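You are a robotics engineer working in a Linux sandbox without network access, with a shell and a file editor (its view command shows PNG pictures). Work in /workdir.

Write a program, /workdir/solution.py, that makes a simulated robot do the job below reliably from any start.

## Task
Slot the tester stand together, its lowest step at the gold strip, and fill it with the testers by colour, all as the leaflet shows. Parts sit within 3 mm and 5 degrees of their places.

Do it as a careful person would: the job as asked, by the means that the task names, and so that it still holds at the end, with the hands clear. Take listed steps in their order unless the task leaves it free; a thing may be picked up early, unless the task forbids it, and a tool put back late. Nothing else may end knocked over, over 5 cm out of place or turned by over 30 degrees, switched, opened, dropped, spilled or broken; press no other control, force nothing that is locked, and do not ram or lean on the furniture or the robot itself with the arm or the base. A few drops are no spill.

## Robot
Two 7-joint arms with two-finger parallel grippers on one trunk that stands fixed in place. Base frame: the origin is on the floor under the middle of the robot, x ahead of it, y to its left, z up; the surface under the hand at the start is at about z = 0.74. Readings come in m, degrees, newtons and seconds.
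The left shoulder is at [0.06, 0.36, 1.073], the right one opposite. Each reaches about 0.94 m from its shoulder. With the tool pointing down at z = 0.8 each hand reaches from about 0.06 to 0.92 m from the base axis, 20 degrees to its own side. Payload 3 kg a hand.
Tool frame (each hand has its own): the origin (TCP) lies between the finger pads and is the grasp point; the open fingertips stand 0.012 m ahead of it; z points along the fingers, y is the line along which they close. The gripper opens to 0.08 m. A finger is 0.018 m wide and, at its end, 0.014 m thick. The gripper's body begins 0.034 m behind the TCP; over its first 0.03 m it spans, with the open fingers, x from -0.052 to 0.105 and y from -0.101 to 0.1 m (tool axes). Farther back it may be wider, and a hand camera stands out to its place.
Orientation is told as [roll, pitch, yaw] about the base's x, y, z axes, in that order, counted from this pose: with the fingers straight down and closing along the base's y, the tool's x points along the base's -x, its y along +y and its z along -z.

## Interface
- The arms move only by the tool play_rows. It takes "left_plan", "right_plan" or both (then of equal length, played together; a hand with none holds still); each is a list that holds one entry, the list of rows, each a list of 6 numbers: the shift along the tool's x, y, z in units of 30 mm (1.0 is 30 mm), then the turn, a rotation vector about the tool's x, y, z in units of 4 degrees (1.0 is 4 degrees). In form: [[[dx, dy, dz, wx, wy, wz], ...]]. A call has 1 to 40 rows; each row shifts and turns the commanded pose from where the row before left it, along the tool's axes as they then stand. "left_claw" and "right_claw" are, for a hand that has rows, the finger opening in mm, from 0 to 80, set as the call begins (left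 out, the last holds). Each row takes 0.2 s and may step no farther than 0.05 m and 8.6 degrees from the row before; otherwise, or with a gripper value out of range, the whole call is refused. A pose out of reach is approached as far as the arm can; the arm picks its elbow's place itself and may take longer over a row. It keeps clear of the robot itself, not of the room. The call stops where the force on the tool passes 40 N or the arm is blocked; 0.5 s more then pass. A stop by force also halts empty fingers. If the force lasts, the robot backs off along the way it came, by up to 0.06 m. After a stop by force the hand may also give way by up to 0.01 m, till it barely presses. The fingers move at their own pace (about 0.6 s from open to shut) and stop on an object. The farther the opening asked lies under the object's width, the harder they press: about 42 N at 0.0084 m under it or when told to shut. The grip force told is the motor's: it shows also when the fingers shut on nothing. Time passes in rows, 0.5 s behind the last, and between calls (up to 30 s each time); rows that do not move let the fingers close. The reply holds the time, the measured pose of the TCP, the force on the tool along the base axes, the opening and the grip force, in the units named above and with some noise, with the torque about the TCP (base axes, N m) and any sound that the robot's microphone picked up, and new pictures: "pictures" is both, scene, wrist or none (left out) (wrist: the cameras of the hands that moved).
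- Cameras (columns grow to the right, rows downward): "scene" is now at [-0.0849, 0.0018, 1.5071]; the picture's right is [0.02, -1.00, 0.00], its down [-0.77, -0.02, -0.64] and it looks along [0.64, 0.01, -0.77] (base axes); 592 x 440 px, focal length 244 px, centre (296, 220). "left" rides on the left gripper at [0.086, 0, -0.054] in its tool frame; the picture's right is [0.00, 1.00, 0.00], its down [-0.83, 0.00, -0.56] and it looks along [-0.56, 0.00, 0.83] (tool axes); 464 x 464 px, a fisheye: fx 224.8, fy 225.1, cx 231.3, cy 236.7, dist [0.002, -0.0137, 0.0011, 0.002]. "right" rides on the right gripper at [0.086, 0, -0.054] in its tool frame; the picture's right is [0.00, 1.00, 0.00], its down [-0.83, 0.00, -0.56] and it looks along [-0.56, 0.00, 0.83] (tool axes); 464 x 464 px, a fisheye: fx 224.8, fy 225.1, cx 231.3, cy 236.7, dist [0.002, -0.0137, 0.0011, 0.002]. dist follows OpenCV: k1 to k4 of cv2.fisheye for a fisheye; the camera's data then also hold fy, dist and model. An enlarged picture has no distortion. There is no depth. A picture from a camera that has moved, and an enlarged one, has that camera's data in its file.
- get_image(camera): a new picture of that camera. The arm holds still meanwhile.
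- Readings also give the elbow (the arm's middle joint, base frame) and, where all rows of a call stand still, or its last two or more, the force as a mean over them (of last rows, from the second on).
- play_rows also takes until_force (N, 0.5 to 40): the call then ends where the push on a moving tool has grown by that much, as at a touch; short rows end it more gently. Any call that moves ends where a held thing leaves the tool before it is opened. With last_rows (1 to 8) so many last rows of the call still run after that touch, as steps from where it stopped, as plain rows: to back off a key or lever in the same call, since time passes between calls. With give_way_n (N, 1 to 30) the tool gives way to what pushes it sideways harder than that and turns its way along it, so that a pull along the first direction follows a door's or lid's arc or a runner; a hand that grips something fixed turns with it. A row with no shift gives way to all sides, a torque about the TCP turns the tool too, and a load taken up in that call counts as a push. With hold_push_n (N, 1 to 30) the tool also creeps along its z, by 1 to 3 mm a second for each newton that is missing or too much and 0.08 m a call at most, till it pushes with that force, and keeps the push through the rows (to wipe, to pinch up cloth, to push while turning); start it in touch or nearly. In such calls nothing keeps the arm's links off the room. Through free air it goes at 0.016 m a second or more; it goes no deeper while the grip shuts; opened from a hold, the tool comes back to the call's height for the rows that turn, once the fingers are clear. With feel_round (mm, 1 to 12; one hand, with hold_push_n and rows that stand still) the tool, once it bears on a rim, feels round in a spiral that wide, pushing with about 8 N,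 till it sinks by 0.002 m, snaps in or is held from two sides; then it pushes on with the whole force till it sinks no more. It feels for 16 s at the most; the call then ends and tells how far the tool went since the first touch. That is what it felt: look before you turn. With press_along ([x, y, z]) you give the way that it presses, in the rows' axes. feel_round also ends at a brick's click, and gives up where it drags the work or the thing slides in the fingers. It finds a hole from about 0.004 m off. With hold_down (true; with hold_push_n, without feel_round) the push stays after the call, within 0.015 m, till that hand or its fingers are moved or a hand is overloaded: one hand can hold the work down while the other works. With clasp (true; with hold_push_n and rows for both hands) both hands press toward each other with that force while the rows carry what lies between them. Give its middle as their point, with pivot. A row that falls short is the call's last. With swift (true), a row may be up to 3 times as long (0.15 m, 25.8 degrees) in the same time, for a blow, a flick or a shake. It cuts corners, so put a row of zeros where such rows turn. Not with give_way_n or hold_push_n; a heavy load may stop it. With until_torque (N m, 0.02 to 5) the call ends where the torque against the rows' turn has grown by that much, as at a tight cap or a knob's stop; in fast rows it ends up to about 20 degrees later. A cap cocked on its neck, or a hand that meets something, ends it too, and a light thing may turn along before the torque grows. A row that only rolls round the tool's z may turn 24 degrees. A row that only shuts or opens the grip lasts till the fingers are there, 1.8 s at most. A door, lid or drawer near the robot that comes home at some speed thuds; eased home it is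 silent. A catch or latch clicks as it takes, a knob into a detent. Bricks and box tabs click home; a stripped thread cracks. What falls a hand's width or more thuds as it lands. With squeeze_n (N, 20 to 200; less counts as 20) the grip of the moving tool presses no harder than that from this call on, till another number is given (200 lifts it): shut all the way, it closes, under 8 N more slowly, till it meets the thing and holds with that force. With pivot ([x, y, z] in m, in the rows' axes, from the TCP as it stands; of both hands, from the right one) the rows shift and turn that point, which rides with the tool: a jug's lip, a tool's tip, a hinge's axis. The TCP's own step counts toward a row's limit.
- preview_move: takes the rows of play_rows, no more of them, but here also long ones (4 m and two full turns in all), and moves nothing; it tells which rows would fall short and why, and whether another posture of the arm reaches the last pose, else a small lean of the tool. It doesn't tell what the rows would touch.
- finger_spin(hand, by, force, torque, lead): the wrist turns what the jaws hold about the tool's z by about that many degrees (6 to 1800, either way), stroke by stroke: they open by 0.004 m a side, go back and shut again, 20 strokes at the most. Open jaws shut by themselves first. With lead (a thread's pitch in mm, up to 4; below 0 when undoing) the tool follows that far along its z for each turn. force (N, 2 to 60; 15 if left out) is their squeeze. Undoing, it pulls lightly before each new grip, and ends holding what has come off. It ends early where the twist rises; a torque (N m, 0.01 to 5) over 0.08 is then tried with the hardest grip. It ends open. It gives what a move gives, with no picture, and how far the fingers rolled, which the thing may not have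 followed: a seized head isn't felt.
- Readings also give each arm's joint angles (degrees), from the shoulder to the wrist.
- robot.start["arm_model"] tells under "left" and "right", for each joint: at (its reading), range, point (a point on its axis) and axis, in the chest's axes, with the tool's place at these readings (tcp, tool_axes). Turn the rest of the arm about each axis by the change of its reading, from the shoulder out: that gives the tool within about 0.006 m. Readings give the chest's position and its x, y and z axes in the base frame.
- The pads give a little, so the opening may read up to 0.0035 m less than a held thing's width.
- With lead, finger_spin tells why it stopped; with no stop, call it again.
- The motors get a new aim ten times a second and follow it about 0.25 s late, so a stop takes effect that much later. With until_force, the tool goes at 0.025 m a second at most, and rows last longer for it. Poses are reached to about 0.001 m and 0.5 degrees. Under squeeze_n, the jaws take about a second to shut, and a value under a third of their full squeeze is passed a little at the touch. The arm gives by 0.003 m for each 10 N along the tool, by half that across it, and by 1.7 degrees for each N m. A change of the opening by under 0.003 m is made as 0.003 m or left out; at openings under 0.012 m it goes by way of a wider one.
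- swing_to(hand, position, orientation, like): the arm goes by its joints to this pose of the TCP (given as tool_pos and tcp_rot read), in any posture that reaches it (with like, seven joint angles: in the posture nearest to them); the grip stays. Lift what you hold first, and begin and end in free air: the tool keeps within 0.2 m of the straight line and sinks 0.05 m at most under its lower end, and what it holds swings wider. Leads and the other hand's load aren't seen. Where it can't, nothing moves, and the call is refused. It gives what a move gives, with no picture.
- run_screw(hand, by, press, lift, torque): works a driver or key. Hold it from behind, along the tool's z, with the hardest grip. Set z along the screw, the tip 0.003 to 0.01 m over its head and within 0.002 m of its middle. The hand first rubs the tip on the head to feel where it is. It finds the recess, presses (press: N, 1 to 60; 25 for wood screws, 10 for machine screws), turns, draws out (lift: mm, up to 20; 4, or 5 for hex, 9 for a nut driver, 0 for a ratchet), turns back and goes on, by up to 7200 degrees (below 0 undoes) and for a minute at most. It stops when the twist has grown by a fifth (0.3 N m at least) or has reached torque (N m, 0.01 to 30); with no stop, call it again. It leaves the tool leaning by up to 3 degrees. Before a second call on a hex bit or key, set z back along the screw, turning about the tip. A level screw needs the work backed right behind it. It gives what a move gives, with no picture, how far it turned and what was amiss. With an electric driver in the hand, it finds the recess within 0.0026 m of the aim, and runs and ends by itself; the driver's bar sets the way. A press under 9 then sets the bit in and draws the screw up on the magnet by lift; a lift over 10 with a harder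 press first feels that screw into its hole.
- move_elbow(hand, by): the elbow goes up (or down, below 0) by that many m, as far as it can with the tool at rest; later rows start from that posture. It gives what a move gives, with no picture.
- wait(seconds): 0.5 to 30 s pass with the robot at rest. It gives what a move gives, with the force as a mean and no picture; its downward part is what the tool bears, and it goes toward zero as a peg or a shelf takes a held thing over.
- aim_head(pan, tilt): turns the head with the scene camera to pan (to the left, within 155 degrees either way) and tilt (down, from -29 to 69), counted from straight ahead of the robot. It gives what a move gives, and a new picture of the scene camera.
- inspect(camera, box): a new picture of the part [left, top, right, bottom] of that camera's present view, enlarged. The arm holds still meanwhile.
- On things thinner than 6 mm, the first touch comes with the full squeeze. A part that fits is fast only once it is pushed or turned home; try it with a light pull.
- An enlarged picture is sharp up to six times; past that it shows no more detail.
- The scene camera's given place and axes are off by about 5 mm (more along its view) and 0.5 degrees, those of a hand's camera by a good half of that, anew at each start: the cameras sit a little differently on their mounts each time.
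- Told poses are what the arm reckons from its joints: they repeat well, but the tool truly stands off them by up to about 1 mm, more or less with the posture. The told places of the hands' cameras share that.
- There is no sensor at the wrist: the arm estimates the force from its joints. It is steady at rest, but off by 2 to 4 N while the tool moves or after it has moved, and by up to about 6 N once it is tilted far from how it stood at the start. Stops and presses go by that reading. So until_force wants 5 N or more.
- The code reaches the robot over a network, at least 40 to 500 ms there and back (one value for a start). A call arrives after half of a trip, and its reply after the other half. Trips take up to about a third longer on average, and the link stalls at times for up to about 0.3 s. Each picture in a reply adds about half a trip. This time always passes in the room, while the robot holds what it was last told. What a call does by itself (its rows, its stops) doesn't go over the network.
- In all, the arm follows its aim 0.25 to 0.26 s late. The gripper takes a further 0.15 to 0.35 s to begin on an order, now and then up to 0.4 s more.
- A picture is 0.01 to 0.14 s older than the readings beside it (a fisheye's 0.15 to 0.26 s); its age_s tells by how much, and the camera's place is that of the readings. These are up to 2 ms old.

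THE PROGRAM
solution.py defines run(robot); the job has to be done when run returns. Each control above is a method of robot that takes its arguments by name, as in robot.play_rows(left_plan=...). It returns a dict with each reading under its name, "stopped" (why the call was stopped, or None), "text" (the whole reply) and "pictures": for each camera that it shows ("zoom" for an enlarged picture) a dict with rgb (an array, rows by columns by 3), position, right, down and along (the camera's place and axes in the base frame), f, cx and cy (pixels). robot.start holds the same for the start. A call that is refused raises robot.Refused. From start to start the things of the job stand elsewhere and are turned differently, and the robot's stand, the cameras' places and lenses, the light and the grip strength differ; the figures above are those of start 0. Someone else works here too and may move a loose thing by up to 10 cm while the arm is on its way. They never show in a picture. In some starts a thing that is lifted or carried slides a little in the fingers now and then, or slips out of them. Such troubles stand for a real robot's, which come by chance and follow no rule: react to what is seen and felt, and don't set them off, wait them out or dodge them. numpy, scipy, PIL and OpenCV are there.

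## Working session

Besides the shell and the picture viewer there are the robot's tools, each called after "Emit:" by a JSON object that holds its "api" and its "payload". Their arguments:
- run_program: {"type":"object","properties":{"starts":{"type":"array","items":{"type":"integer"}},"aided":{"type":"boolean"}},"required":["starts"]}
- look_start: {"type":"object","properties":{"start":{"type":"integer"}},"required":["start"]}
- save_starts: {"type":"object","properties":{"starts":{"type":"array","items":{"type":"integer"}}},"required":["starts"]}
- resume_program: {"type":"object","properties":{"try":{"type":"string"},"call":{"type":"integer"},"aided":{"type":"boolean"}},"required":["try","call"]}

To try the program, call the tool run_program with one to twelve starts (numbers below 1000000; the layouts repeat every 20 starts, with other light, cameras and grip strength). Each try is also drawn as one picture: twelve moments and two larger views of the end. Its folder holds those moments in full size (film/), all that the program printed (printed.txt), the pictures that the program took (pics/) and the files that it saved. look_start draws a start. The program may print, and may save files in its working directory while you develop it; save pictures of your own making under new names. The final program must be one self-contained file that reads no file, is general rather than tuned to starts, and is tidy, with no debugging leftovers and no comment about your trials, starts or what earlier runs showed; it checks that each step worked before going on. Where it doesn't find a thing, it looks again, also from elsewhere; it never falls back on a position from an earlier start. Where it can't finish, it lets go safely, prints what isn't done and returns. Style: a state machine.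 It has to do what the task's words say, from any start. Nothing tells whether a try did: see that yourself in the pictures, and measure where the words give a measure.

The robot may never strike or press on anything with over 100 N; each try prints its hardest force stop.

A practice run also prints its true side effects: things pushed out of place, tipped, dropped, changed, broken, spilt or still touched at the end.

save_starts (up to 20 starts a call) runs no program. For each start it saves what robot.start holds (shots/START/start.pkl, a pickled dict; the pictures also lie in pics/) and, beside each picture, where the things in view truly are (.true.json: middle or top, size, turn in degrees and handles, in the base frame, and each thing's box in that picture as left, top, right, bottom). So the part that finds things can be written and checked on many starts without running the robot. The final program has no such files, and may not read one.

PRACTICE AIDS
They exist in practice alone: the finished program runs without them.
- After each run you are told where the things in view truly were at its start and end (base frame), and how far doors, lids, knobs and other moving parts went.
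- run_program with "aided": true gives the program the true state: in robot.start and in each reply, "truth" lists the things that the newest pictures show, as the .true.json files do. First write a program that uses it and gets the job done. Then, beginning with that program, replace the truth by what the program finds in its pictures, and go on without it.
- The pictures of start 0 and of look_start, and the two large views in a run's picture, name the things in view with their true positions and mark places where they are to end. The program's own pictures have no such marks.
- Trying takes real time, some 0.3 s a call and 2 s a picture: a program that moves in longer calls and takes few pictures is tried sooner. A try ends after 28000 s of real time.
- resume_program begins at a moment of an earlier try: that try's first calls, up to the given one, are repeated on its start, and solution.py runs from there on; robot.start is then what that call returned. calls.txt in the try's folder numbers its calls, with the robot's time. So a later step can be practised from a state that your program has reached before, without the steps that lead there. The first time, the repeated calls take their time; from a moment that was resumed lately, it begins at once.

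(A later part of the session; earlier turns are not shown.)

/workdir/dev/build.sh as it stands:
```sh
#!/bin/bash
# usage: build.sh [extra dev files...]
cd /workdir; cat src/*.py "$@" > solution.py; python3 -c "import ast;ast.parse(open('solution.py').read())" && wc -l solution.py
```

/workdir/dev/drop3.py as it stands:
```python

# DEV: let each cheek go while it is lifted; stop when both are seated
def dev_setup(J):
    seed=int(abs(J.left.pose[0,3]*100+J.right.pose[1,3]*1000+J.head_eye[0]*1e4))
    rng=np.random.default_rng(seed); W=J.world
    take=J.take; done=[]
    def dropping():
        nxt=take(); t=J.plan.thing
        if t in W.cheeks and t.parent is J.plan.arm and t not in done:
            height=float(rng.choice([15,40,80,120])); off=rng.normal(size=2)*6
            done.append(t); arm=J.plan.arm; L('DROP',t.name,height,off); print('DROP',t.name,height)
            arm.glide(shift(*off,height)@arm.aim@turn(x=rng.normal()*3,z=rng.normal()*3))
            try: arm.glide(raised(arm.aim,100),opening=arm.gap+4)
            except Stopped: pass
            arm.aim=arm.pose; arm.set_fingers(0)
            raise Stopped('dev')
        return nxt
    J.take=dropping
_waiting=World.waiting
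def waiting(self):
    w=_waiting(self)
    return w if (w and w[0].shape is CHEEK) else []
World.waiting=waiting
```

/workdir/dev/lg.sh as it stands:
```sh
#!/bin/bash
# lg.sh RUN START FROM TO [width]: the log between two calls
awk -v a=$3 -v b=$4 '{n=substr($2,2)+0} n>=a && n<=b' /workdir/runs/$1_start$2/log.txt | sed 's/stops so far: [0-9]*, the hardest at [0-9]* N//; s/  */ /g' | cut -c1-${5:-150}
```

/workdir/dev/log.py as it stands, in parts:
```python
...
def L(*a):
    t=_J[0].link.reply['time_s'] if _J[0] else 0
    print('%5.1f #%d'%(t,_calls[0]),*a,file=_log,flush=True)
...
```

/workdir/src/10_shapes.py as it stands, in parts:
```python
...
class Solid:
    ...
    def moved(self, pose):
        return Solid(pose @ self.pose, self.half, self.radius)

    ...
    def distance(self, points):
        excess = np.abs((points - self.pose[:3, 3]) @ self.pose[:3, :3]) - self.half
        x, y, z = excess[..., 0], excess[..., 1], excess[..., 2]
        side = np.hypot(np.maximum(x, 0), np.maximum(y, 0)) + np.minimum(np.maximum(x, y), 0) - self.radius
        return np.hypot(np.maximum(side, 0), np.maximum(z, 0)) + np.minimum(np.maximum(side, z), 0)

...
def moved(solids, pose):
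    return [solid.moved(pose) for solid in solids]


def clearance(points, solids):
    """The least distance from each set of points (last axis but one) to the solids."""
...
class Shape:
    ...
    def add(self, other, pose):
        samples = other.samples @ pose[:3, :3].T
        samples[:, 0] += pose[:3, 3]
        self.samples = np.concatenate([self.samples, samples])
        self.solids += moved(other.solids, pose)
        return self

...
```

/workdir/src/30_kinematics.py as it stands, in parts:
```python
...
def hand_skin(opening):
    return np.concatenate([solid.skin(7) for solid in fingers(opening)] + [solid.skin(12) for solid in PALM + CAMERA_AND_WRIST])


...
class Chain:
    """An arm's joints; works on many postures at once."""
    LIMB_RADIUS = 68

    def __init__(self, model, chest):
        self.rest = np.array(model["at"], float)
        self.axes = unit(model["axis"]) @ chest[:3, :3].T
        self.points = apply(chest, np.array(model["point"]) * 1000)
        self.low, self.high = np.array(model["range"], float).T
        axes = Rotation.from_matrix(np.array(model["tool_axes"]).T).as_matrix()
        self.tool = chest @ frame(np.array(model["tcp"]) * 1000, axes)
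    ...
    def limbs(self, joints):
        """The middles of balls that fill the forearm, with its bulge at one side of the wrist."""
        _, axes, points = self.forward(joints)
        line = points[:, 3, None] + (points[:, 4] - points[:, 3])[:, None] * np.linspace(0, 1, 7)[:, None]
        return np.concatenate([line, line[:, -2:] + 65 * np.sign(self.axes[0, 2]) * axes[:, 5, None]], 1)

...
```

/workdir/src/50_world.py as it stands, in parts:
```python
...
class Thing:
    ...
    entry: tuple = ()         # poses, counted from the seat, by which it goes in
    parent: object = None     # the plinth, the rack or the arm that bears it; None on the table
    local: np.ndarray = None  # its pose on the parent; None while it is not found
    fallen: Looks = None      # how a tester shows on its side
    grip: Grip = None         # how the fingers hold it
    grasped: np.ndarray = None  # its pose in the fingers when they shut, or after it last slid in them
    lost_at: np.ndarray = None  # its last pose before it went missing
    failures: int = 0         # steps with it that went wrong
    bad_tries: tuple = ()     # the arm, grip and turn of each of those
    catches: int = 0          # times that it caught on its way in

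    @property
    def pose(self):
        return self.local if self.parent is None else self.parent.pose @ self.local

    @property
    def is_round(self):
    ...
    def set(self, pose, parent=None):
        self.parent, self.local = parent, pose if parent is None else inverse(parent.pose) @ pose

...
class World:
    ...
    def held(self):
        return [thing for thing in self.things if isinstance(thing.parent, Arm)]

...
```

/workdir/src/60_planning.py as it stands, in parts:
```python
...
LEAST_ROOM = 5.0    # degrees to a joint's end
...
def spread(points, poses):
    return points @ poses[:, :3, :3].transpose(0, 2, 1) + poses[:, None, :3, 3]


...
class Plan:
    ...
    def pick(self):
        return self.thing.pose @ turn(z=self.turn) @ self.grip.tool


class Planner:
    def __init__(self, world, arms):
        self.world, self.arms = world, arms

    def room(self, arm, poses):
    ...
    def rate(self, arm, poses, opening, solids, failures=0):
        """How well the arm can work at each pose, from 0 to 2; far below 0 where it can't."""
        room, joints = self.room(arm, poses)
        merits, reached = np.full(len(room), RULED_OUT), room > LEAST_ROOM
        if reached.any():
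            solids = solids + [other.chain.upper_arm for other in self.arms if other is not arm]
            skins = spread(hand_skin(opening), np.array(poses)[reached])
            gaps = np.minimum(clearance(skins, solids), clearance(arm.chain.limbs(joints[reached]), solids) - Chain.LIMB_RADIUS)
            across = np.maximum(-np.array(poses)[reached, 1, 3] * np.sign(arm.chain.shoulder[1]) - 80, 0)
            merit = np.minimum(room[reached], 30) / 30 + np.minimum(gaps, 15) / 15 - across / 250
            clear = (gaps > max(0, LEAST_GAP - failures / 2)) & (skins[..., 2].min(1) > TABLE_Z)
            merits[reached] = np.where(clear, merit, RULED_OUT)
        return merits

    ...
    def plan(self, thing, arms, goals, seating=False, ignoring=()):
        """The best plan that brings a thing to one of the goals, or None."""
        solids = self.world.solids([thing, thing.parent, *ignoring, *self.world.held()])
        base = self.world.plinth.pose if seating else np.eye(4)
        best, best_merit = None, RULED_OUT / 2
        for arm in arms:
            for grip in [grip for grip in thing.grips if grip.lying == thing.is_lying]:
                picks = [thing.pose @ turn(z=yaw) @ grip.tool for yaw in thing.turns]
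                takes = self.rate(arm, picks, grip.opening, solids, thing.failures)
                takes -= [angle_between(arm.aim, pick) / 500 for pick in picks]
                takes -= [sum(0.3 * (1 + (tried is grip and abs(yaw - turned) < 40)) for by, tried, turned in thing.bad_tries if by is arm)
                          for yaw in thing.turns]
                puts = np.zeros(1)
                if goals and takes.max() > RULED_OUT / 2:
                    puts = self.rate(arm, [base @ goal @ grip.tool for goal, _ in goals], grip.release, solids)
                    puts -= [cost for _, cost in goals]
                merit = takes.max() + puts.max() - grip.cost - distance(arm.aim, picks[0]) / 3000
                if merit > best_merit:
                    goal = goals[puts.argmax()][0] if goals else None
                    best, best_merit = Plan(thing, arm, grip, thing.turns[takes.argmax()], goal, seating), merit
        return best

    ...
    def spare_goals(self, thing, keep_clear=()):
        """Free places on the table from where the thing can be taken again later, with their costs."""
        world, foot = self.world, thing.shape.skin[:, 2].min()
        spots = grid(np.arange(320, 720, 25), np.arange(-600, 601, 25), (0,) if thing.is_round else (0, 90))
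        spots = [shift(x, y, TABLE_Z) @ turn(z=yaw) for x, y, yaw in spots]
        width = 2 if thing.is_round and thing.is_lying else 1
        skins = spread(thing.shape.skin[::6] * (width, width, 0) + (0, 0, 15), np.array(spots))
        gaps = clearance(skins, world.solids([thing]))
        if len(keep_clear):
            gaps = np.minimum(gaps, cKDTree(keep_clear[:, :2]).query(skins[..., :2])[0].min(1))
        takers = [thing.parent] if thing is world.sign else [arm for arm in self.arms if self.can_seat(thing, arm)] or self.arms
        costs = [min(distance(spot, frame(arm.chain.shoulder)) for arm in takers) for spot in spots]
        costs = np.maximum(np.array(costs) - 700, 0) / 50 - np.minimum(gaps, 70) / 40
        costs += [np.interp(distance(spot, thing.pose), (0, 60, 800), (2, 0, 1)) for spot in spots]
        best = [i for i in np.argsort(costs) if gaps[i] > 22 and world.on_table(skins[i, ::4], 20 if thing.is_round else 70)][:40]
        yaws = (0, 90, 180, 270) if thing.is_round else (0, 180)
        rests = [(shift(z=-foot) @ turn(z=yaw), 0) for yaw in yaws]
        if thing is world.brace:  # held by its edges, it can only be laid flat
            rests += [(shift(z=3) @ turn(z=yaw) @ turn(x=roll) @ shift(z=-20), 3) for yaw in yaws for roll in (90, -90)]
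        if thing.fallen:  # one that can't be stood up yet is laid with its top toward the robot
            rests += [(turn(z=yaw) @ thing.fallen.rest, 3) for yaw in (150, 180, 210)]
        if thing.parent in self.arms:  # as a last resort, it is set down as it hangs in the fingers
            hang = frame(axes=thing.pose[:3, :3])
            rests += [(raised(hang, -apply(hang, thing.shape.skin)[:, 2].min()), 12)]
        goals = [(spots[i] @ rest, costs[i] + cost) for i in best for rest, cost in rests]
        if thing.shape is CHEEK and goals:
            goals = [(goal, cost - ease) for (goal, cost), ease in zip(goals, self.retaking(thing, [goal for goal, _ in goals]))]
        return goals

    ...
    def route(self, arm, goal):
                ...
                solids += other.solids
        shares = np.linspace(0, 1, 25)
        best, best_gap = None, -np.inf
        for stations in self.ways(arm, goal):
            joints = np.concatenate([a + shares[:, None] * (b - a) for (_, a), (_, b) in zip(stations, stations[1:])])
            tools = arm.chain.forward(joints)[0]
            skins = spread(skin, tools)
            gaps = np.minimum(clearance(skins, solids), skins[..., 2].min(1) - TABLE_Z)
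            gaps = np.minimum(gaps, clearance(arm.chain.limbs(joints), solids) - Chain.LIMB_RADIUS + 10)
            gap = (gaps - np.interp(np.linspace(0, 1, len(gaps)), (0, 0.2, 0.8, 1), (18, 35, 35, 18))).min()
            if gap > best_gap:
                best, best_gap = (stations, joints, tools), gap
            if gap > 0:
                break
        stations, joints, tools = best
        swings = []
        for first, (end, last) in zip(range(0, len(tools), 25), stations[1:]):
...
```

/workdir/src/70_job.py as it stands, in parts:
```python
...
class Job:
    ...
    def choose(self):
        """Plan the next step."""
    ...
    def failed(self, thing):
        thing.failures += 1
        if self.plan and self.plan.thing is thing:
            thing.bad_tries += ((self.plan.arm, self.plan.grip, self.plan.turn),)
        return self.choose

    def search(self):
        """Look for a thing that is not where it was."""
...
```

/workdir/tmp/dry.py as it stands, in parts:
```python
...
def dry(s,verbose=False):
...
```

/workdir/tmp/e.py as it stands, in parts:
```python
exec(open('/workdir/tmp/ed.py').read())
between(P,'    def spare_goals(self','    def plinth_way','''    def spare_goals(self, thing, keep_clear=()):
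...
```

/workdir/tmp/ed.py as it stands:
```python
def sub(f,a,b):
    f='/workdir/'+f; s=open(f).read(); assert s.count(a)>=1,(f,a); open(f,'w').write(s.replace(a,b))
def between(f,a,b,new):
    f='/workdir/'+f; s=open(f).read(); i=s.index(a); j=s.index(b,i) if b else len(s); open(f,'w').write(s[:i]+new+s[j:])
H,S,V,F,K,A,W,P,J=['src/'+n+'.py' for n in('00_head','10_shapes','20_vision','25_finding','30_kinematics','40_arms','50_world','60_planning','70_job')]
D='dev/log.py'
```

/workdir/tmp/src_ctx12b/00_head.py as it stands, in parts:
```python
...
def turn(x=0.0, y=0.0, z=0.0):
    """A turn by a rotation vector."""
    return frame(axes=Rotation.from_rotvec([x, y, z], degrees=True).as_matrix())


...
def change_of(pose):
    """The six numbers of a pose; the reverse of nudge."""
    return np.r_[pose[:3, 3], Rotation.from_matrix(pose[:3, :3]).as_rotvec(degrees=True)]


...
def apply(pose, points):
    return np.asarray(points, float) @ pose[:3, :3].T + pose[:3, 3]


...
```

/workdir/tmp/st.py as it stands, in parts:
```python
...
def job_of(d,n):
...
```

```bash
cd /workdir && cat src/10_shapes.py; diff tmp/src_ctx12b/30_kinematics.py src/30_kinematics.py; diff tmp/src_ctx12b/10_shapes.py src/10_shapes.py
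```

```text
# ---------------------------------------------------------------------------------------------------
# Shapes: edges for the cameras, solids for hiding and for keeping clear
# ---------------------------------------------------------------------------------------------------

@dataclass
class Solid:
    """A box, its upright edges rounded by radius (a cylinder where it has no width of its own)."""
    pose: np.ndarray
    half: np.ndarray
    radius: float = 0.0

    def moved(self, pose):
        return Solid(pose @ self.pose, self.half, self.radius)

    @property
    def extent(self):
        return self.half + (self.radius, self.radius, 0)

    def distance(self, points):
        excess = np.abs((points - self.pose[:3, 3]) @ self.pose[:3, :3]) - self.half
        x, y, z = excess[..., 0], excess[..., 1], excess[..., 2]
        side = np.hypot(np.maximum(x, 0), np.maximum(y, 0)) + np.minimum(np.maximum(x, y), 0) - self.radius
        return np.hypot(np.maximum(side, 0), np.maximum(z, 0)) + np.minimum(np.maximum(side, z), 0)

    def hides(self, eye, points, grow=0.0):
        """Which of the points lie behind this solid as seen from eye."""
        start = (eye - self.pose[:3, 3]) @ self.pose[:3, :3]
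        ray = (points - eye) @ self.pose[:3, :3]
        ray = np.where(np.abs(ray) < 1e-9, 1e-9, ray)
        near, far = (-self.extent - grow - start) / ray, (self.extent + grow - start) / ray
        enter, leave = np.minimum(near, far).max(-1), np.maximum(near, far).min(-1)
        return (enter < leave) & (enter < 1) & (leave > 0)

    def skin(self, step):
        """Points all over the surface."""
        points = grid(*[np.linspace(-e, e, int(np.ceil(2 * e / step)) + 1) for e in self.extent])
        points = points[(np.abs(points) > self.extent - 1e-6).any(1)]
        if self.radius:
            points[:, :2] *= np.minimum(1, self.radius / np.maximum(np.hypot(*points[:, :2].T), 1e-6))[:, None]
        return apply(self.pose, points)


def box(x0, x1, y0, y1, z0, z1):
    low, high = np.array([x0, y0, z0], float), np.array([x1, y1, z1], float)
    return Solid(frame((low + high) / 2), np.abs(high - low) / 2)


def cylinder(radius, z0, z1):
    return Solid(shift(z=(z0 + z1) / 2), np.array([0, 0, abs(z1 - z0) / 2]), radius)


def moved(solids, pose):
    return [solid.moved(pose) for solid in solids]


def clearance(points, solids):
    """The least distance from each set of points (last axis but one) to the solids."""
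    least = np.full(points.shape[:-2], 200.0)
    low, high = points.reshape(-1, 3).min(0), points.reshape(-1, 3).max(0)
    for solid in solids:
        reach = np.abs(solid.pose[:3, :3]) @ solid.extent + 100
        if (solid.pose[:3, 3] > low - reach).all() and (solid.pose[:3, 3] < high + reach).all():
            least = np.minimum(least, solid.distance(points).min(-1))
    return least


class Shape:
    """A flat-faced part. Each edge sample is a point, a tangent and the normals of its two faces."""

    def __init__(self, solids=()):
        self.solids = list(solids)
        self.samples = np.zeros((0, 4, 3))

    def line(self, a, b, face, other_face, step=4.0, least=1):
        a, b = np.array(a, float), np.array(b, float)
        count = max(least, int(np.linalg.norm(b - a) / step))
        shares = (np.arange(count) + 1) / (count + 1) if least > 1 else (np.arange(count) + 0.5) / count
        rows = [(a + share * (b - a), unit(b - a), face, other_face) for share in shares]
        self.samples = np.concatenate([self.samples, np.array(rows, float)])

    def prism(self, outline, low, high, upright=False):
        """An anticlockwise outline in x, y drawn out along z, or (upright) one in x, z drawn out along y."""
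        order = [0, 2, 1] if upright else [0, 1, 2]
        outline = np.array(outline, float)
        sides = np.roll(outline, -1, 0) - outline
        normals = np.c_[unit(sides[:, ::-1] * (1, -1)), np.zeros(len(sides))][:, order]
        axis = np.eye(3)[2][order]
        for i, (corner, side) in enumerate(zip(outline, sides)):
            ends = [np.r_[corner, level][order] for level in (low, high)]
            self.line(*ends, normals[i - 1], normals[i], step=3.0, least=4)
            if np.hypot(*side) > 4:
                for end, face in zip(ends, (-axis, axis)):
                    self.line(end, end + np.r_[side, 0][order], normals[i], face)
        return self

    def rim(self, outline, z, up=1):
        """The outline of an opening or an inlay in a level face."""
        for a, b in zip(outline, np.roll(outline, -1, 0)):
            self.line((*a, z), (*b, z), (0, 0, up), (0, 0, up), step=3.0)
        return self

    def add(self, other, pose):
        samples = other.samples @ pose[:3, :3].T
        samples[:, 0] += pose[:3, 3]
        self.samples = np.concatenate([self.samples, samples])
        self.solids += moved(other.solids, pose)
        return self

    def edges(self, eye):
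        """Points and tangents of the edges that show from eye."""
        points, tangents = self.samples[:, 0], self.samples[:, 1]
        facing = np.einsum("nk,nfk->nf", unit(eye - points), self.samples[:, 2:])
        grazing = (facing.min(1) > 0) & (facing.min(1) < 0.06)
        seen = (facing.max(1) > 0.01) & ~grazing
        for solid in self.solids:
            seen &= ~solid.hides(eye, points + 0.3 * self.samples[:, 2:].sum(1), grow=-0.1)
        return points[seen], tangents[seen]

    @cached_property
    def skin(self):
        return np.concatenate([solid.skin(10) for solid in self.solids])

    def overlaps(self, pose, solids):
        """Whether a good share of the part, at that pose, would lie inside the solids."""
        core = 0.9 * self.skin + 0.1 * self.skin.mean(0)
        return np.mean(clearance(apply(pose, core)[:, None], solids) < 0) > 0.15


class Turned(Shape):
    """A round part, by its outline of (radius, z) from the foot up; its colour changes at the heights in bands."""

    def __init__(self, outline, bands, solids):
        super().__init__(solids)
        self.outline, self.bands = np.array(outline, float), bands
        self.radius, self.height = self.outline.max(0)

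    def edges(self, eye):
        corners, sides = self.outline[:-1], np.diff(self.outline, axis=0)
        bearing, span = np.arctan2(eye[1], eye[0]), np.hypot(*eye[:2])
        slant = sides[:, 1] * corners[:, 0] + sides[:, 0] * (eye[2] - corners[:, 1])
        limbs = np.arccos(np.clip(slant / np.maximum(sides[:, 1] * span, 1e-6), -1, 1))  # how far round each side shows
        samples = [(0, 0, 0, 0, 0, 0)]  # radius, z and angle, and the tangent outward, upward and round
        for index, (corner, side, limb) in enumerate(zip(corners, sides, limbs)):
            count = int(np.hypot(*side) / 2.5 + 0.3) * (0.2 < limb < np.pi - 0.2)
            samples += [(*(corner + side * (k + 0.5) / count), way * limb, *unit(side), 0) for k in range(count) for way in (-1, 1)]
            first, last = sorted((limbs[index - 1], limb))
            first = 0.0 if corner[1] in self.bands else first
            count = int((last - first) * corner[0] / 1.5 + 0.5)
            samples += [(*corner, way * (first + (last - first) * (k + 0.5) / count), 0, 0, 1) for k in range(count) for way in (-1, 1)]
        radius, z, angle, outward, upward, around = np.array(samples[1:]).T
        cos, sin = np.cos(bearing + angle), np.sin(bearing + angle)
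        points = np.c_[radius * cos, radius * sin, z]
        tangents = np.c_[outward * cos - around * sin, outward * sin + around * cos, upward]
        rays = points[:, None] + unit(eye - points)[:, None] * np.arange(1, 90, 1.5)[:, None]
        inside = np.interp(rays[..., 2], self.outline[:, 1], self.outline[:, 0]) - np.hypot(rays[..., 0], rays[..., 1])
        seen = inside.max(1) < 0.2
        return points[seen], tangents[seen]


CHAMFER = 1.5
CHEEK_X = 108.3  # how far each cheek stands from the stand's middle
STEPS = ((-73, 20), (-15, 52), (43, 84))  # middle and height of the cheek's steps


def tab(middle, width, foot, height):
    """The outline of a chamfered tab, from right to left."""
    right, left, top, ease = middle + width / 2, middle - width / 2, foot + height, CHAMFER
    return [(right, foot), (right, top - ease), (right - ease, top), (left + ease, top), (left, top - ease), (left, foot)]


def notch(middle, width, mouth, depth):
    """The outline of a notch with a chamfered mouth, from right to left; it opens upward if depth > 0."""
    right, left, ease = middle + width / 2, middle - width / 2, np.sign(depth) * CHAMFER
    return [(right + CHAMFER, mouth), (right, mouth - ease), (right, mouth - depth),
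            (left, mouth - depth), (left, mouth - ease), (left - CHAMFER, mouth)]


def make_cheek():
    """x runs from the low front to the post at the back; z = 0 is the shoulder above the tenon."""
    outline = [(-102, 0), (-80, 0), (-80, -12.5), (-78.5, -14), (78.5, -14), (80, -12.5), (80, 0), (102, 0), (102, 135)]
    outline += notch(87, 7, 135, 22) + [(72, 135)]
    solids = [box(-80, 80, -4.5, 4.5, -14, 0), box(72, 102, -4.5, 4.5, 0, 135)]
    for middle, height in STEPS[::-1]:
        outline += [(middle + 29, height)] + (notch(5, 7, height, 20) if height == 52 else [])
        outline += tab(middle, 20, height, 12) + [(middle - 29, height)]
        solids += [box(middle - 29, middle + 29, -4.5, 4.5, 0, height),
                   box(middle - 10, middle + 10, -4.5, 4.5, height, height + 11)]
    return Shape(solids).prism(outline, -4.5, 4.5, upright=True)


def make_board(height, notch_depth):
    """The brace or the sign, standing on its notched edge."""
    outline = [(-125, 0)] + notch(-CHEEK_X, 10, 0, -notch_depth)[::-1] + notch(CHEEK_X, 10, 0, -notch_depth)[::-1]
    outline += [(125, 0), (125, height), (-125, height)]
    return Shape([box(-125, 125, -3, 3, 0, height)]).prism(outline, -3, 3, upright=True)


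def make_shelf(pockets, radius):
    shape = Shape([box(-125, 125, -27, 27, 0, 12)]).prism(rectangle(-125, 125, -27, 27), 0, 12)
    for x in (-CHEEK_X, CHEEK_X):
        hole = rectangle(x - 5, x + 5, -10.5, 10.5)
        shape.rim(hole, 12).rim(hole, 0, up=-1)
    for x in pockets:
        shape.rim(circle(radius, 32, (x, 0)), 12)
    return shape


def make_plinth():
    """z = 0 is the top; the gold strip runs along the front, at -y."""
    shape = Shape([box(-135, 135, -112, 112, -26, 0)]).prism(rectangle(-135, 135, -112, 112), -26, 0)
    for x in (-CHEEK_X, CHEEK_X):
        shape.rim(rectangle(x - 5, x + 5, -75.5, 85.5), 0)
    shape.rim(rectangle(-90, 90, -110, -100), 0)
    x, y, z = shape.samples[:, 0].T
    shape.samples = shape.samples[(y > -111) | (abs(x) > 94) | (z < -1)]  # the strip outshines the edge beside it
    return shape


BOTTLE_POCKETS, POT_POCKETS = (-75, -25, 25, 75), (-64.1, 0, 64.1)
PLINTH, CHEEK, BRACE, SIGN = make_plinth(), make_cheek(), make_board(40, 20), make_board(110, 14)
BOTTLE_SHELF, POT_SHELF = make_shelf(BOTTLE_POCKETS, 14.85), make_shelf(POT_POCKETS, 21)
BOTTLE = [(0, 0), (13.1, 0), (13.8, 0.7), (13.8, 51.5), (9.5, 57), (9.5, 58)]
SPRAY = Turned(BOTTLE + [(9.5, 69.2), (9.6, 87), (8.6, 88), (0, 88)], (58, 69.2), [cylinder(14, 0, 55), cylinder(9.5, 55, 88)])
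DROPPER = Turned(BOTTLE + [(9.5, 70), (5.1, 70), (5.1, 77), (5.8, 84), (5.2, 88.3), (2.5, 89.2), (0, 89.2)], (58, 70),
                 [cylinder(14, 0, 55), cylinder(9.5, 55, 70), cylinder(6, 70, 89)])
POT = Turned([(0, 0), (18.7, 0), (20.2, 1.5), (20.2, 40), (19.2, 41), (0, 41)], (), [cylinder(20, 0, 41)])
RACK = Shape([box(-135, 135, -95, 95, -20, 0)]).prism(rectangle(-135, 135, -95, 95), -20, 0)
RACK_SLOTS = ((CHEEK, shift(y=75)), (CHEEK, shift(y=25)), (BRACE, shift(0, -25, -14)), (SIGN, shift(0, -75, -14)))

LEAFLET_FACE = turn(y=30)
LEAFLET = Shape([box(0, 195, -212, 212, 0, 4), box(35, 195, -212, 212, 0, 45)])
LEAFLET.add(Shape([box(0, 4, -212, 212, 0, 304)]).prism(rectangle(0, 4, -212, 212), 0, 304), LEAFLET_FACE)
8c8,9
< CAMERA_AND_WRIST = [box(75, 110, -13, 13, -81, -47), box(18, 85, -13, 13, -102, -72), cylinder(90, -150, -108)]
---
> CAMERA_AND_WRIST = [box(75, 110, -13, 13, -81, -47), box(18, 85, -13, 13, -102, -72), cylinder(90, -150, -108),
>                     cylinder(50, -260, -150)]
54,56c55,58
<         """The middles of balls that fill the forearm and the wrist."""
<         _, _, points = self.forward(joints)
<         return points[:, 3, None] + (points[:, 4] - points[:, 3])[:, None] * np.linspace(0, 1, 7)[:, None]
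---
>         """The middles of balls that fill the forearm, with its bulge at one side of the wrist."""
>         _, axes, points = self.forward(joints)
>         line = points[:, 3, None] + (points[:, 4] - points[:, 3])[:, None] * np.linspace(0, 1, 7)[:, None]
>         return np.concatenate([line, line[:, -2:] + 65 * np.sign(self.axes[0, 2]) * axes[:, 5, None]], 1)
62c62
<         reach = np.abs(solid.pose[:3, :3]) @ solid.extent + 60
---
>         reach = np.abs(solid.pose[:3, :3]) @ solid.extent + 100
```

```bash
cd /workdir && cat > tmp/t5.py <<'EOF'
exec(open('/workdir/tmp/dry.py').read().split("for s in map")[0])
_rate=Planner.rate
import collections
def rate(self,arm,poses,opening,solids,failures=0):
    m=_rate(self,arm,poses,opening,solids,failures)
    room,joints=self.room(arm,poses); reached=room>LEAST_ROOM
    if reached.any() and WATCH[0]:
        others=[o.chain.upper_arm for o in self.arms if o is not arm]
        skins=spread(hand_skin(opening),np.array(poses)[reached]); limbs=arm.chain.limbs(joints[reached])
        a=clearance(skins,solids); b=clearance(skins,others); c=clearance(limbs[:,:7],solids)-68; d=clearance(limbs[:,7:],solids)-68; e=clearance(limbs[:,:7],others)-68; f=clearance(limbs[:,7:],others)-68
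        k=np.argmax(np.minimum(a,15)+room[reached]/100)
        print('  ',arm.side,np.array(poses)[reached][k][:3,3],'hand %.0f handO %.0f line %.0f bulge %.0f lineO %.0f bulgeO %.0f'%(a[k],b[k],c[k],d[k],e[k],f[k]),'merit %.2f'%m.max())
    return m
Planner.rate=rate
WATCH=[False]
_ps=Planner.plan_seating
def ps(self,thing,arms,ignoring=()):
    WATCH[0]=thing.name==NAME and not thing.failures
    r=_ps(self,thing,arms,ignoring); WATCH[0]=False; return r
Planner.plan_seating=ps
NAME=sys.argv[2]; dry(int(sys.argv[1]))
EOF
dev/build.sh >/dev/null; python3 tmp/t5.py 3 "middle shelf" | cut -c1-200 | head -40; python3 tmp/t5.py 15 "purple spray" | cut -c1-200 | head -40
```

```text
   left [566. 257. 757.] hand -4 handO 200 line 51 bulge 17 lineO 132 bulgeO 132 merit -99.00
   left [616. 254. 757.] hand 4 handO 200 line 42 bulge 0 lineO 132 bulgeO 132 merit -99.00
   left [616. 254. 757.] hand -1 handO 200 line 40 bulge -1 lineO 132 bulgeO 132 merit -99.00
   left [566. 257. 757.] hand -4 handO 200 line 51 bulge 17 lineO 132 bulgeO 132 merit -99.00
   left [616. 254. 757.] hand 4 handO 200 line 42 bulge 0 lineO 132 bulgeO 132 merit -99.00
   left [616. 254. 757.] hand -1 handO 200 line 40 bulge -1 lineO 132 bulgeO 132 merit -99.00
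   right [516. 260. 757.] hand -4 handO 200 line 14 bulge 132 lineO 132 bulgeO 132 merit -99.00
3 plinth [606.  54.] 82 table x0 296 wp None 1.2s lefR rigR1 holdr croL potL ? ? ? ? ? ? midL1 ? ? ? ? ? ? ? ? ? ? ? ? finish['top shelf'] 14s
   left [ 242. -274.  811.] hand 54 handO 1 line 132 bulge 132 lineO 30 bulgeO -30 merit -99.00
   left [ 242. -274.  811.] hand 47 handO 21 line 132 bulge 132 lineO 38 bulgeO -18 merit -99.00
   left [ 242. -274.  811.] hand 51 handO -35 line 132 bulge 132 lineO 6 bulgeO -32 merit -99.00
   left [ 242. -274.  811.] hand 38 handO -13 line 132 bulge 132 lineO -0 bulgeO -53 merit -99.00
   left [ 246. -270.  811.] hand 27 handO 60 line 100 bulge 132 lineO 71 bulgeO 36 merit 1.24
   left [480. -37. 925.] hand 11 handO 200 line 132 bulge 132 lineO 132 bulgeO 132 merit 1.23
   left [ 242. -274.  811.] hand 27 handO -61 line 132 bulge 98 lineO -12 bulgeO 6 merit 0.87
   left [477. -33. 925.] hand -0 handO 200 line 132 bulge 132 lineO 132 bulgeO 132 merit -99.00
   right [ 246. -272.  811.] hand 20 handO 200 line 132 bulge 132 lineO 132 bulgeO 132 merit 1.49
   right [480. -37. 925.] hand 11 handO 200 line 132 bulge 132 lineO 132 bulgeO 132 merit 1.75
   right [ 242. -274.  811.] hand 27 handO 200 line 132 bulge 132 lineO 132 bulgeO 132 merit 1.23
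   right [477. -33. 925.] hand -0 handO 200 line 132 bulge 132 lineO 132 bulgeO 132 merit -99.00
15 plinth [504. -80.] 2 table x0 192 wp None 1.1s lefR rigR1 holdr croL1 potL midL topL heaR pinR purR4 teaR blaR broR redR1 oraR bluR ASIDE(whiR[ 370. -525.]) whiR yelL greR review[] 15s
```

```bash
cd /workdir && cat tmp/st.py; cat tmp/t4.py; ls -d runs/04[0-2]_* | tr '\n' ' '
```

```text
# load a Job from a job_###.pkl (offline)
exec(open('/workdir/dev/dbg.py').read())
np.set_printoptions(precision=1,suppress=True,linewidth=200)
class R:
    class Refused(Exception): pass
def set_arm(a,pose,gap=None):
    j=a.chain.solve([pose])[0][0]; ang=Rotation.from_matrix((pose@inverse(DOWN))[:3,:3]).as_euler('xyz',degrees=True)
    a.link.reply=dict(a.link.reply,**{a.side+'_tool_pos':pose[:3,3]/1000,a.side+'_tcp_rot':ang,a.side+'_joint angles':j}); a.aim=pose
    if gap is not None: a.link.reply[a.side+'_finger_gap']=gap/1000
def job_of(d,n):
    st=pickle.load(open(f'/workdir/runs/{d}/job_{n:03d}.pkl','rb')); s=int(d.split('start')[1])%20
    r=R(); r.start=pickle.load(open(f'/workdir/shots/{s}/start.pkl','rb')); r.start.update(st['start']); J=Job(r)
    nm=lambda p:getattr(p,'name',getattr(p,'side',None)); P={nm(x):x for x in J.world.things+J.arms}; P[None]=None
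    for k,(l,p,f) in st['things'].items(): P[k].local,P[k].parent,P[k].grasped,P[k].grip=l,P[p],l,(P[k].grips or [None])[0]
    for a,c,m in zip(J.arms,st['corr'],st['aim']): a.camera_correction=c; set_arm(a,m)
    J.scene_correction,J.world.table,J.workplace=st['scene'],st['table'].reshape(-1,2),st['workplace']
    return J,P
exec(open('/workdir/tmp/st.py').read())
import re,os
seen=set()
for d in sorted(glob.glob('/workdir/runs/042_*')+glob.glob('/workdir/runs/033_*')+glob.glob('/workdir/runs/03[56]_*'),reverse=True):
    b=os.path.basename(d); s=int(b.split('start')[1])%20
    if s in seen: continue
    seen.add(s); jobs=sorted(int(f[-7:-4]) for f in glob.glob(d+'/job_*.pkl'))
    J,P=job_of(b,jobs[0]); W=J.world
    if W.leaflet.local is None: print(b,'no leaflet'); continue
    solids=moved(LEAFLET.solids,W.leaflet.pose); rows=[]
    for l in open(d+'/log.txt'):
        m=re.search(r'#(\d+)\s+(play_|swing) ([lr]) \d+ (\{.*\})? ?\[([^\]]*)\] \[([^\]]*)\]',l)
        if m: rows.append((int(m[1]),m[3],frame(np.array(m[5].split(),float),Rotation.from_euler('xyz',np.array(m[6].split(),float),degrees=True).as_matrix())@DOWN))
    out=[]
    for a in J.arms:
        r=[x for x in rows if x[1]==a.side[0]]; poses=np.array([x[2] for x in r]); j,room=a.chain.solve(poses); L=a.chain.limbs(j)
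        old=clearance(L[:,:7],solids)-68; new=clearance(L[:,7:],solids)-68; wr=clearance(spread(CAMERA_AND_WRIST[-1].skin(12),poses),solids)
        k=new.argmin(); out.append('%s old %.0f bulge %.0f (#%d) wrist %.0f'%(a.side,old.min(),new[k],r[k][0],wr.min()))
    print(b,out,flush=True)
runs/040_start218 runs/041_start222 runs/041_start238 runs/042_start309 runs/042_start310 runs/042_start311 runs/042_start312 runs/042_start313 runs/042_start314 runs/042_start315 runs/042_start316 runs/042_start317 runs/042_start318 runs/042_start319 runs/042_start321 
```

View /workdir/shots/3/pics/000_scene.png

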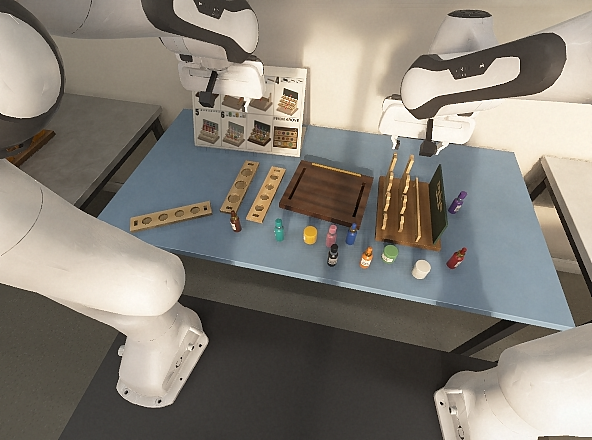

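```bash
cd /workdir && cat > tmp/t6.py <<'EOF'
# replay the planner on real logged states: same plan as logged?
exec(open('/workdir/tmp/st.py').read())
import re,os,time
seen=set()
for d in sorted(glob.glob('/workdir/runs/042_*')+glob.glob('/workdir/runs/03[3-9]_*'),reverse=True):
    b=os.path.basename(d); s=int(b.split('start')[1])
    if s<100 or s%20 in seen or s%2!=int(sys.argv[1]): continue
    txt=open(d+'/log.txt').read()
    if 'STATE review' not in txt or 'STATE survey' not in txt: continue
    seen.add(s%20); jobs=sorted(int(f[-7:-4]) for f in glob.glob(d+'/job_*.pkl')); out=[]
    for n in jobs:
        m=re.search(r'#%d STATE take (.*?) (left|right) turn (\S+) grip \[(\d+)\]'%n,txt)
        if not m: continue
        J,P=job_of(b,n)
        for t in J.world.held(): t.parent.link.reply[t.parent.side+'_finger_gap']=0.005
        st=J.choose(); p=J.plan
        if st.__name__!='take' or p.thing.name!=m[1]: out.append('%d %s -> %s %s'%(n,m[1],st.__name__,p and p.thing.name)); continue
        gi=[i for i,g in enumerate(p.thing.grips) if g is p.grip][0]
        if p.arm.side!=m[2] or gi!=int(m[4]): out.append('%s %s%s->%s%d'%(m[1],m[2][0],m[4],p.arm.side[0],gi))
    print(b,len(jobs),out,flush=True)
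EOF
(python3 tmp/t6.py 0 > tmp/t6_0.txt 2>&1 &  python3 tmp/t6.py 1 > tmp/t6_1.txt 2>&1; wait); cat tmp/t6_*.txt | cut -c1-300
```

```text
042_start318 20 ['pink spray l1->l0', 'teal spray l1->l0']
042_start316 31 []
042_start314 24 ['pink spray l1->l0', 'teal spray l1->l0', 'black spray l1->l0']
042_start312 24 ['pink spray l1->l0', 'purple spray r1->r0']
038_start202 15 []
036_start208 16 []
035_start206 14 []
033_start304 24 ['orange dropper r0->r1', 'orange dropper l0->r1']
033_start300 22 ['black spray r1->r0', 'red dropper r0->r1']
042_start321 30 ['cross brace r2->r0', 'pink spray l1->l0']
042_start319 22 ['pink spray l1->l0', 'teal spray l1->l0', 'black spray l1->l0', 'red dropper l0->r0']
042_start317 22 ['purple spray r1->r0', 'red dropper r1->r0']
042_start315 23 ['middle shelf l1->l0', 'purple spray l1->r4', 'red dropper r0->r1', 'yellow pot r0->l1']
042_start313 23 ['pink spray r1->r0']
042_start311 33 ['pink spray l1->l0', 'pink spray r1->l1', 'purple spray r1->r0', 'black spray r0->l0', 'black spray l1->l0']
042_start309 24 []
036_start207 15 []
033_start305 24 ['pink spray r1->r0', 'red dropper r0->r1']
033_start303 20 ['129 middle shelf -> choose None']
```

```bash
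cd /workdir && cat > tmp/t7.py <<'EOF'
exec(open('/workdir/tmp/st.py').read())
J,P=job_of('033_start303',129); W=J.world; t=P['middle shelf']; a=J.left
print('leaflet',change_of(W.leaflet.pose),'shelf',change_of(t.pose))
for g in t.grips:
  for yaw in t.turns:
    pose=t.pose@turn(z=yaw)@g.tool; room,j=J.planner.room(a,[pose]); L=a.chain.limbs(j)
    sk=apply(pose,hand_skin(g.opening))[None]
    best=min(((clearance(L[:,7:],moved(o.shape.solids,o.pose))[0]-68,o.name) for o in W.things if o.local is not None and o is not t))
    bh=min(((clearance(sk,moved(o.shape.solids,o.pose))[0],o.name) for o in W.things if o.local is not None and o is not t))
    print(pose[:3,3],yaw,room,j[0],best,bh,L[0,6:])
EOF
python3 tmp/t7.py; dev/lg.sh 033 303 129 137 170
```

```text
leaflet [765.1 402.  740.   -0.    0.    3.5] shelf [566.7 256.6 740.   -0.   -0.   -4.2]
[566.7 256.6 757.2] 0 [22.3] [ 14.2  30.5  -2.1 131.4   3.5  18.2  94.9] (np.float64(14.870241779842914), 'right cheek') (np.float64(-2.812469383434923), 'right cheek') [[ 479.8  270.5  964.2]
 [ 437.1  212.3 1020.7]
 [ 469.6  206.3  964.2]]
[566.7 256.6 757.2] 180 [39.9] [ 11.5  30.5   0.  131.4   0.   18.1 -82.6] (np.float64(17.525330539423052), 'right cheek') (np.float64(-2.622610195989576), 'right cheek') [[ 480.5  274.2  964.2]
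 [ 435.2  217.1 1020.7]
 [ 467.5  210.6  964.2]]
[516.8 260.2 757.2] 0 [21.1] [ 15.4  26.2  -2.3 140.9   4.5  13.   94.9] (np.float64(50.87248397834851), 'right cheek') (np.float64(-4.364879591421924), 'right cheek') [[ 429.9  274.1  964.2]
 [ 392.5  215.3 1023.5]
 [ 419.7  209.9  964.2]]
[616.6 253.  757.2] 180 [50.2] [ 10.9  35.3   0.  121.2   0.   23.6 -83.3] (np.float64(0.9676497446170345), 'right cheek') (np.float64(4.2004925891719775), 'right cheek') [[ 530.2  269.6  964.2]
 [ 480.4  213.  1017.4]
 [ 517.9  205.8  964.2]]
[616.6 253.  757.2] 0 [23.1] [ 13.   35.3  -1.9 121.2   2.7  23.6  94.8] (np.float64(-0.17686609309500056), 'right cheek') (np.float64(-0.3877535559441023), 'right cheek') [[ 529.6  266.8  964.2]
 [ 481.9  209.2 1017.4]
 [ 519.5  202.6  964.2]]
[516.8 260.2 757.2] 180 [30.2] [ 12.3  26.2   0.  140.9   0.   12.9 -81.8] (np.float64(54.61622481711659), 'right cheek') (np.float64(-3.301759245136661), 'right cheek') [[ 430.9  279.   964.2]
 [ 390.   221.5 1023.5]
 [ 417.   215.5  964.2]]
224.8 #129 play_ l 5 [678.6 76.4 855.3] [ 0.2 -0.7 172.8] F [-1.3 1.4 1.2] gap 34.8 
224.8 #129 LOOK left 129
224.8 #129 fit group19 pr 5.0 d [-0.4 -1. 0. 0. 0. 0. ] q 0.78 992 0.8
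224.8 #129 fit POT_SHELF pr 1.5 d [ 0.2 -0.9 0.7 -0.9 -0. 0. ] q 0.95 356 1.0
224.8 #129 SEATED pot shelf q 0.95 h 1.2
224.8 #129 STATE choose
224.8 #129 STATE take middle shelf left turn 180 grip [1] seating True
225.9 #130 play_ l 1 [678.4 76.7 874. ] [ 0.1 -0.7 172.8] F [0.1 1.2 2. ] gap 34.8 
228.6 #131 swing l 0 [617.2 253.1 874.8] [ 0.2 -0.2 -94.2] F [-0.4 0.7 1.1] gap 34.8 
229.8 #132 play_ l 3 {'left_claw': 35.0} [616.4 253. 859.5] [ 0.1 -0.2 -94.3] F [ 0. -1. -0.1] gap 34.8 
229.8 #132 LOOK left 132
229.8 #132 fit group1 pr 5.0 d [-0. -0.3 0. -0. 0. 0. ] q 0.99 388 1.0
231.3 #133 play_ l 4 [616.2 252.5 793.1] [ 0.1 -0.2 -94.3] F [0.5 1.6 0.5] gap 34.8 
233.3 #134 play_ l 1 {'until_force': 10} [616.6 252.3 757.3] [ 0.1 -0.2 -94.3] F [-0.6 0.8 0.8] gap 34.8 
234.5 #135 play_ l 1 {'left_claw': 0.0} [616.7 252.3 757.4] [ 0.2 -0.2 -94.3] F [-0.1 0.8 0.7] gap 25.7 
235.6 #136 play_ l 3 [616.5 252.2 782.1] [ 0.2 -0.2 -94.3] F [ 0.4 2.7 -1.4] gap 25.7 
235.6 #136 STATE put middle shelf left turn 180 grip [1] seating True
237.4 #137 play_ l 5 [616.6 253.5 974.6] [ 0.1 -0.2 -94.3] F [ 0.3 1.3 -2.1] gap 25.7 
```

```bash
cd /workdir && cat > tmp/e1.py <<'EOF'
exec(open('/workdir/tmp/ed.py').read())
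sub(K,"LIMB_RADIUS = 68","LIMB_RADIUS = 58")
sub(K,"line[:, -2:] + 65 *","line[:, -2:] + 72 *")
sub(P,"- Chain.LIMB_RADIUS + 10)","- Chain.LIMB_RADIUS)")
sub(W,"bad_tries: tuple = ()     # the arm, grip and turn of each of those","bad_plans: tuple = ()     # the plans of those steps")
sub(J,"thing.bad_tries += ((self.plan.arm, self.plan.grip, self.plan.turn),)","thing.bad_plans += (self.plan,)")
sub(P,"""                takes -= [sum(0.3 * (1 + (tried is grip and abs(yaw - turned) < 40)) for by, tried, turned in thing.bad_tries if by is arm)
                          for yaw in thing.turns]
""","""                takes -= [sum(bad.likeness(arm, grip, yaw) for bad in thing.bad_plans) * 0.3 for yaw in thing.turns]
""")
sub(P,"""        return self.thing.pose @ turn(z=self.turn) @ self.grip.tool

""","""        return self.thing.pose @ turn(z=self.turn) @ self.grip.tool

    def likeness(self, arm, grip, yaw):
        \"\"\"0 for another arm, 1 for the same arm, 2 if it also takes the thing in the same way.\"\"\"
        return (arm is self.arm) * (1 + (grip is self.grip and abs(yaw - self.turn) < 40))

""")
sub(P,"""        costs += [np.interp(distance(spot, thing.pose), (0, 60, 800), (2, 0, 1)) for spot in spots]
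""","""        costs += [np.interp(distance(spot, thing.pose), (0, 60, 800), (2, 0, 1)) for spot in spots]
        tried = [bad.goal for bad in thing.bad_plans if bad.goal is not None and not bad.seating]
        costs += [sum(2 * (distance(spot, goal) < 100) for goal in tried) for spot in spots]
""")
EOF
python3 tmp/e1.py; grep -n "bad_tries" src/*.py dev/*.py; dev/build.sh >/dev/null; (python3 tmp/t6.py 0 > tmp/t6_0.txt 2>&1 &  python3 tmp/t6.py 1 > tmp/t6_1.txt 2>&1; wait); cat tmp/t6_*.txt | cut -c1-300; dev/build.sh dev/log.py dev/drop3.py
```

```text
042_start318 20 ['pink spray l1->l0', 'teal spray l1->l0']
042_start316 31 []
042_start314 24 ['pink spray l1->l0', 'teal spray l1->l0', 'black spray l1->l0']
042_start312 24 ['pink spray l1->l0', 'purple spray r1->r0']
038_start202 15 []
036_start208 16 []
035_start206 14 []
033_start304 24 ['orange dropper r0->r1', 'orange dropper l0->r1']
033_start300 22 ['black spray r1->r0', 'red dropper r0->r1']
042_start321 30 ['cross brace r2->r0', 'pink spray l1->l0']
042_start319 22 ['pink spray l1->l0', 'teal spray l1->l0', 'black spray l1->l0', 'red dropper l0->r0']
042_start317 22 ['purple spray r1->r0', 'red dropper r1->r0']
042_start315 23 ['middle shelf l1->l0', 'purple spray l1->r4', 'red dropper r0->r1', 'yellow pot r0->l1']
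042_start313 23 ['pink spray r1->r0']
042_start311 33 ['pink spray l1->l0', 'pink spray r1->l1', 'purple spray r1->r0', 'black spray r0->l0', 'black spray l1->l0']
042_start309 24 []
036_start207 15 []
033_start305 24 ['pink spray r1->r0', 'red dropper r0->r1']
033_start303 20 []
2201 solution.py
```

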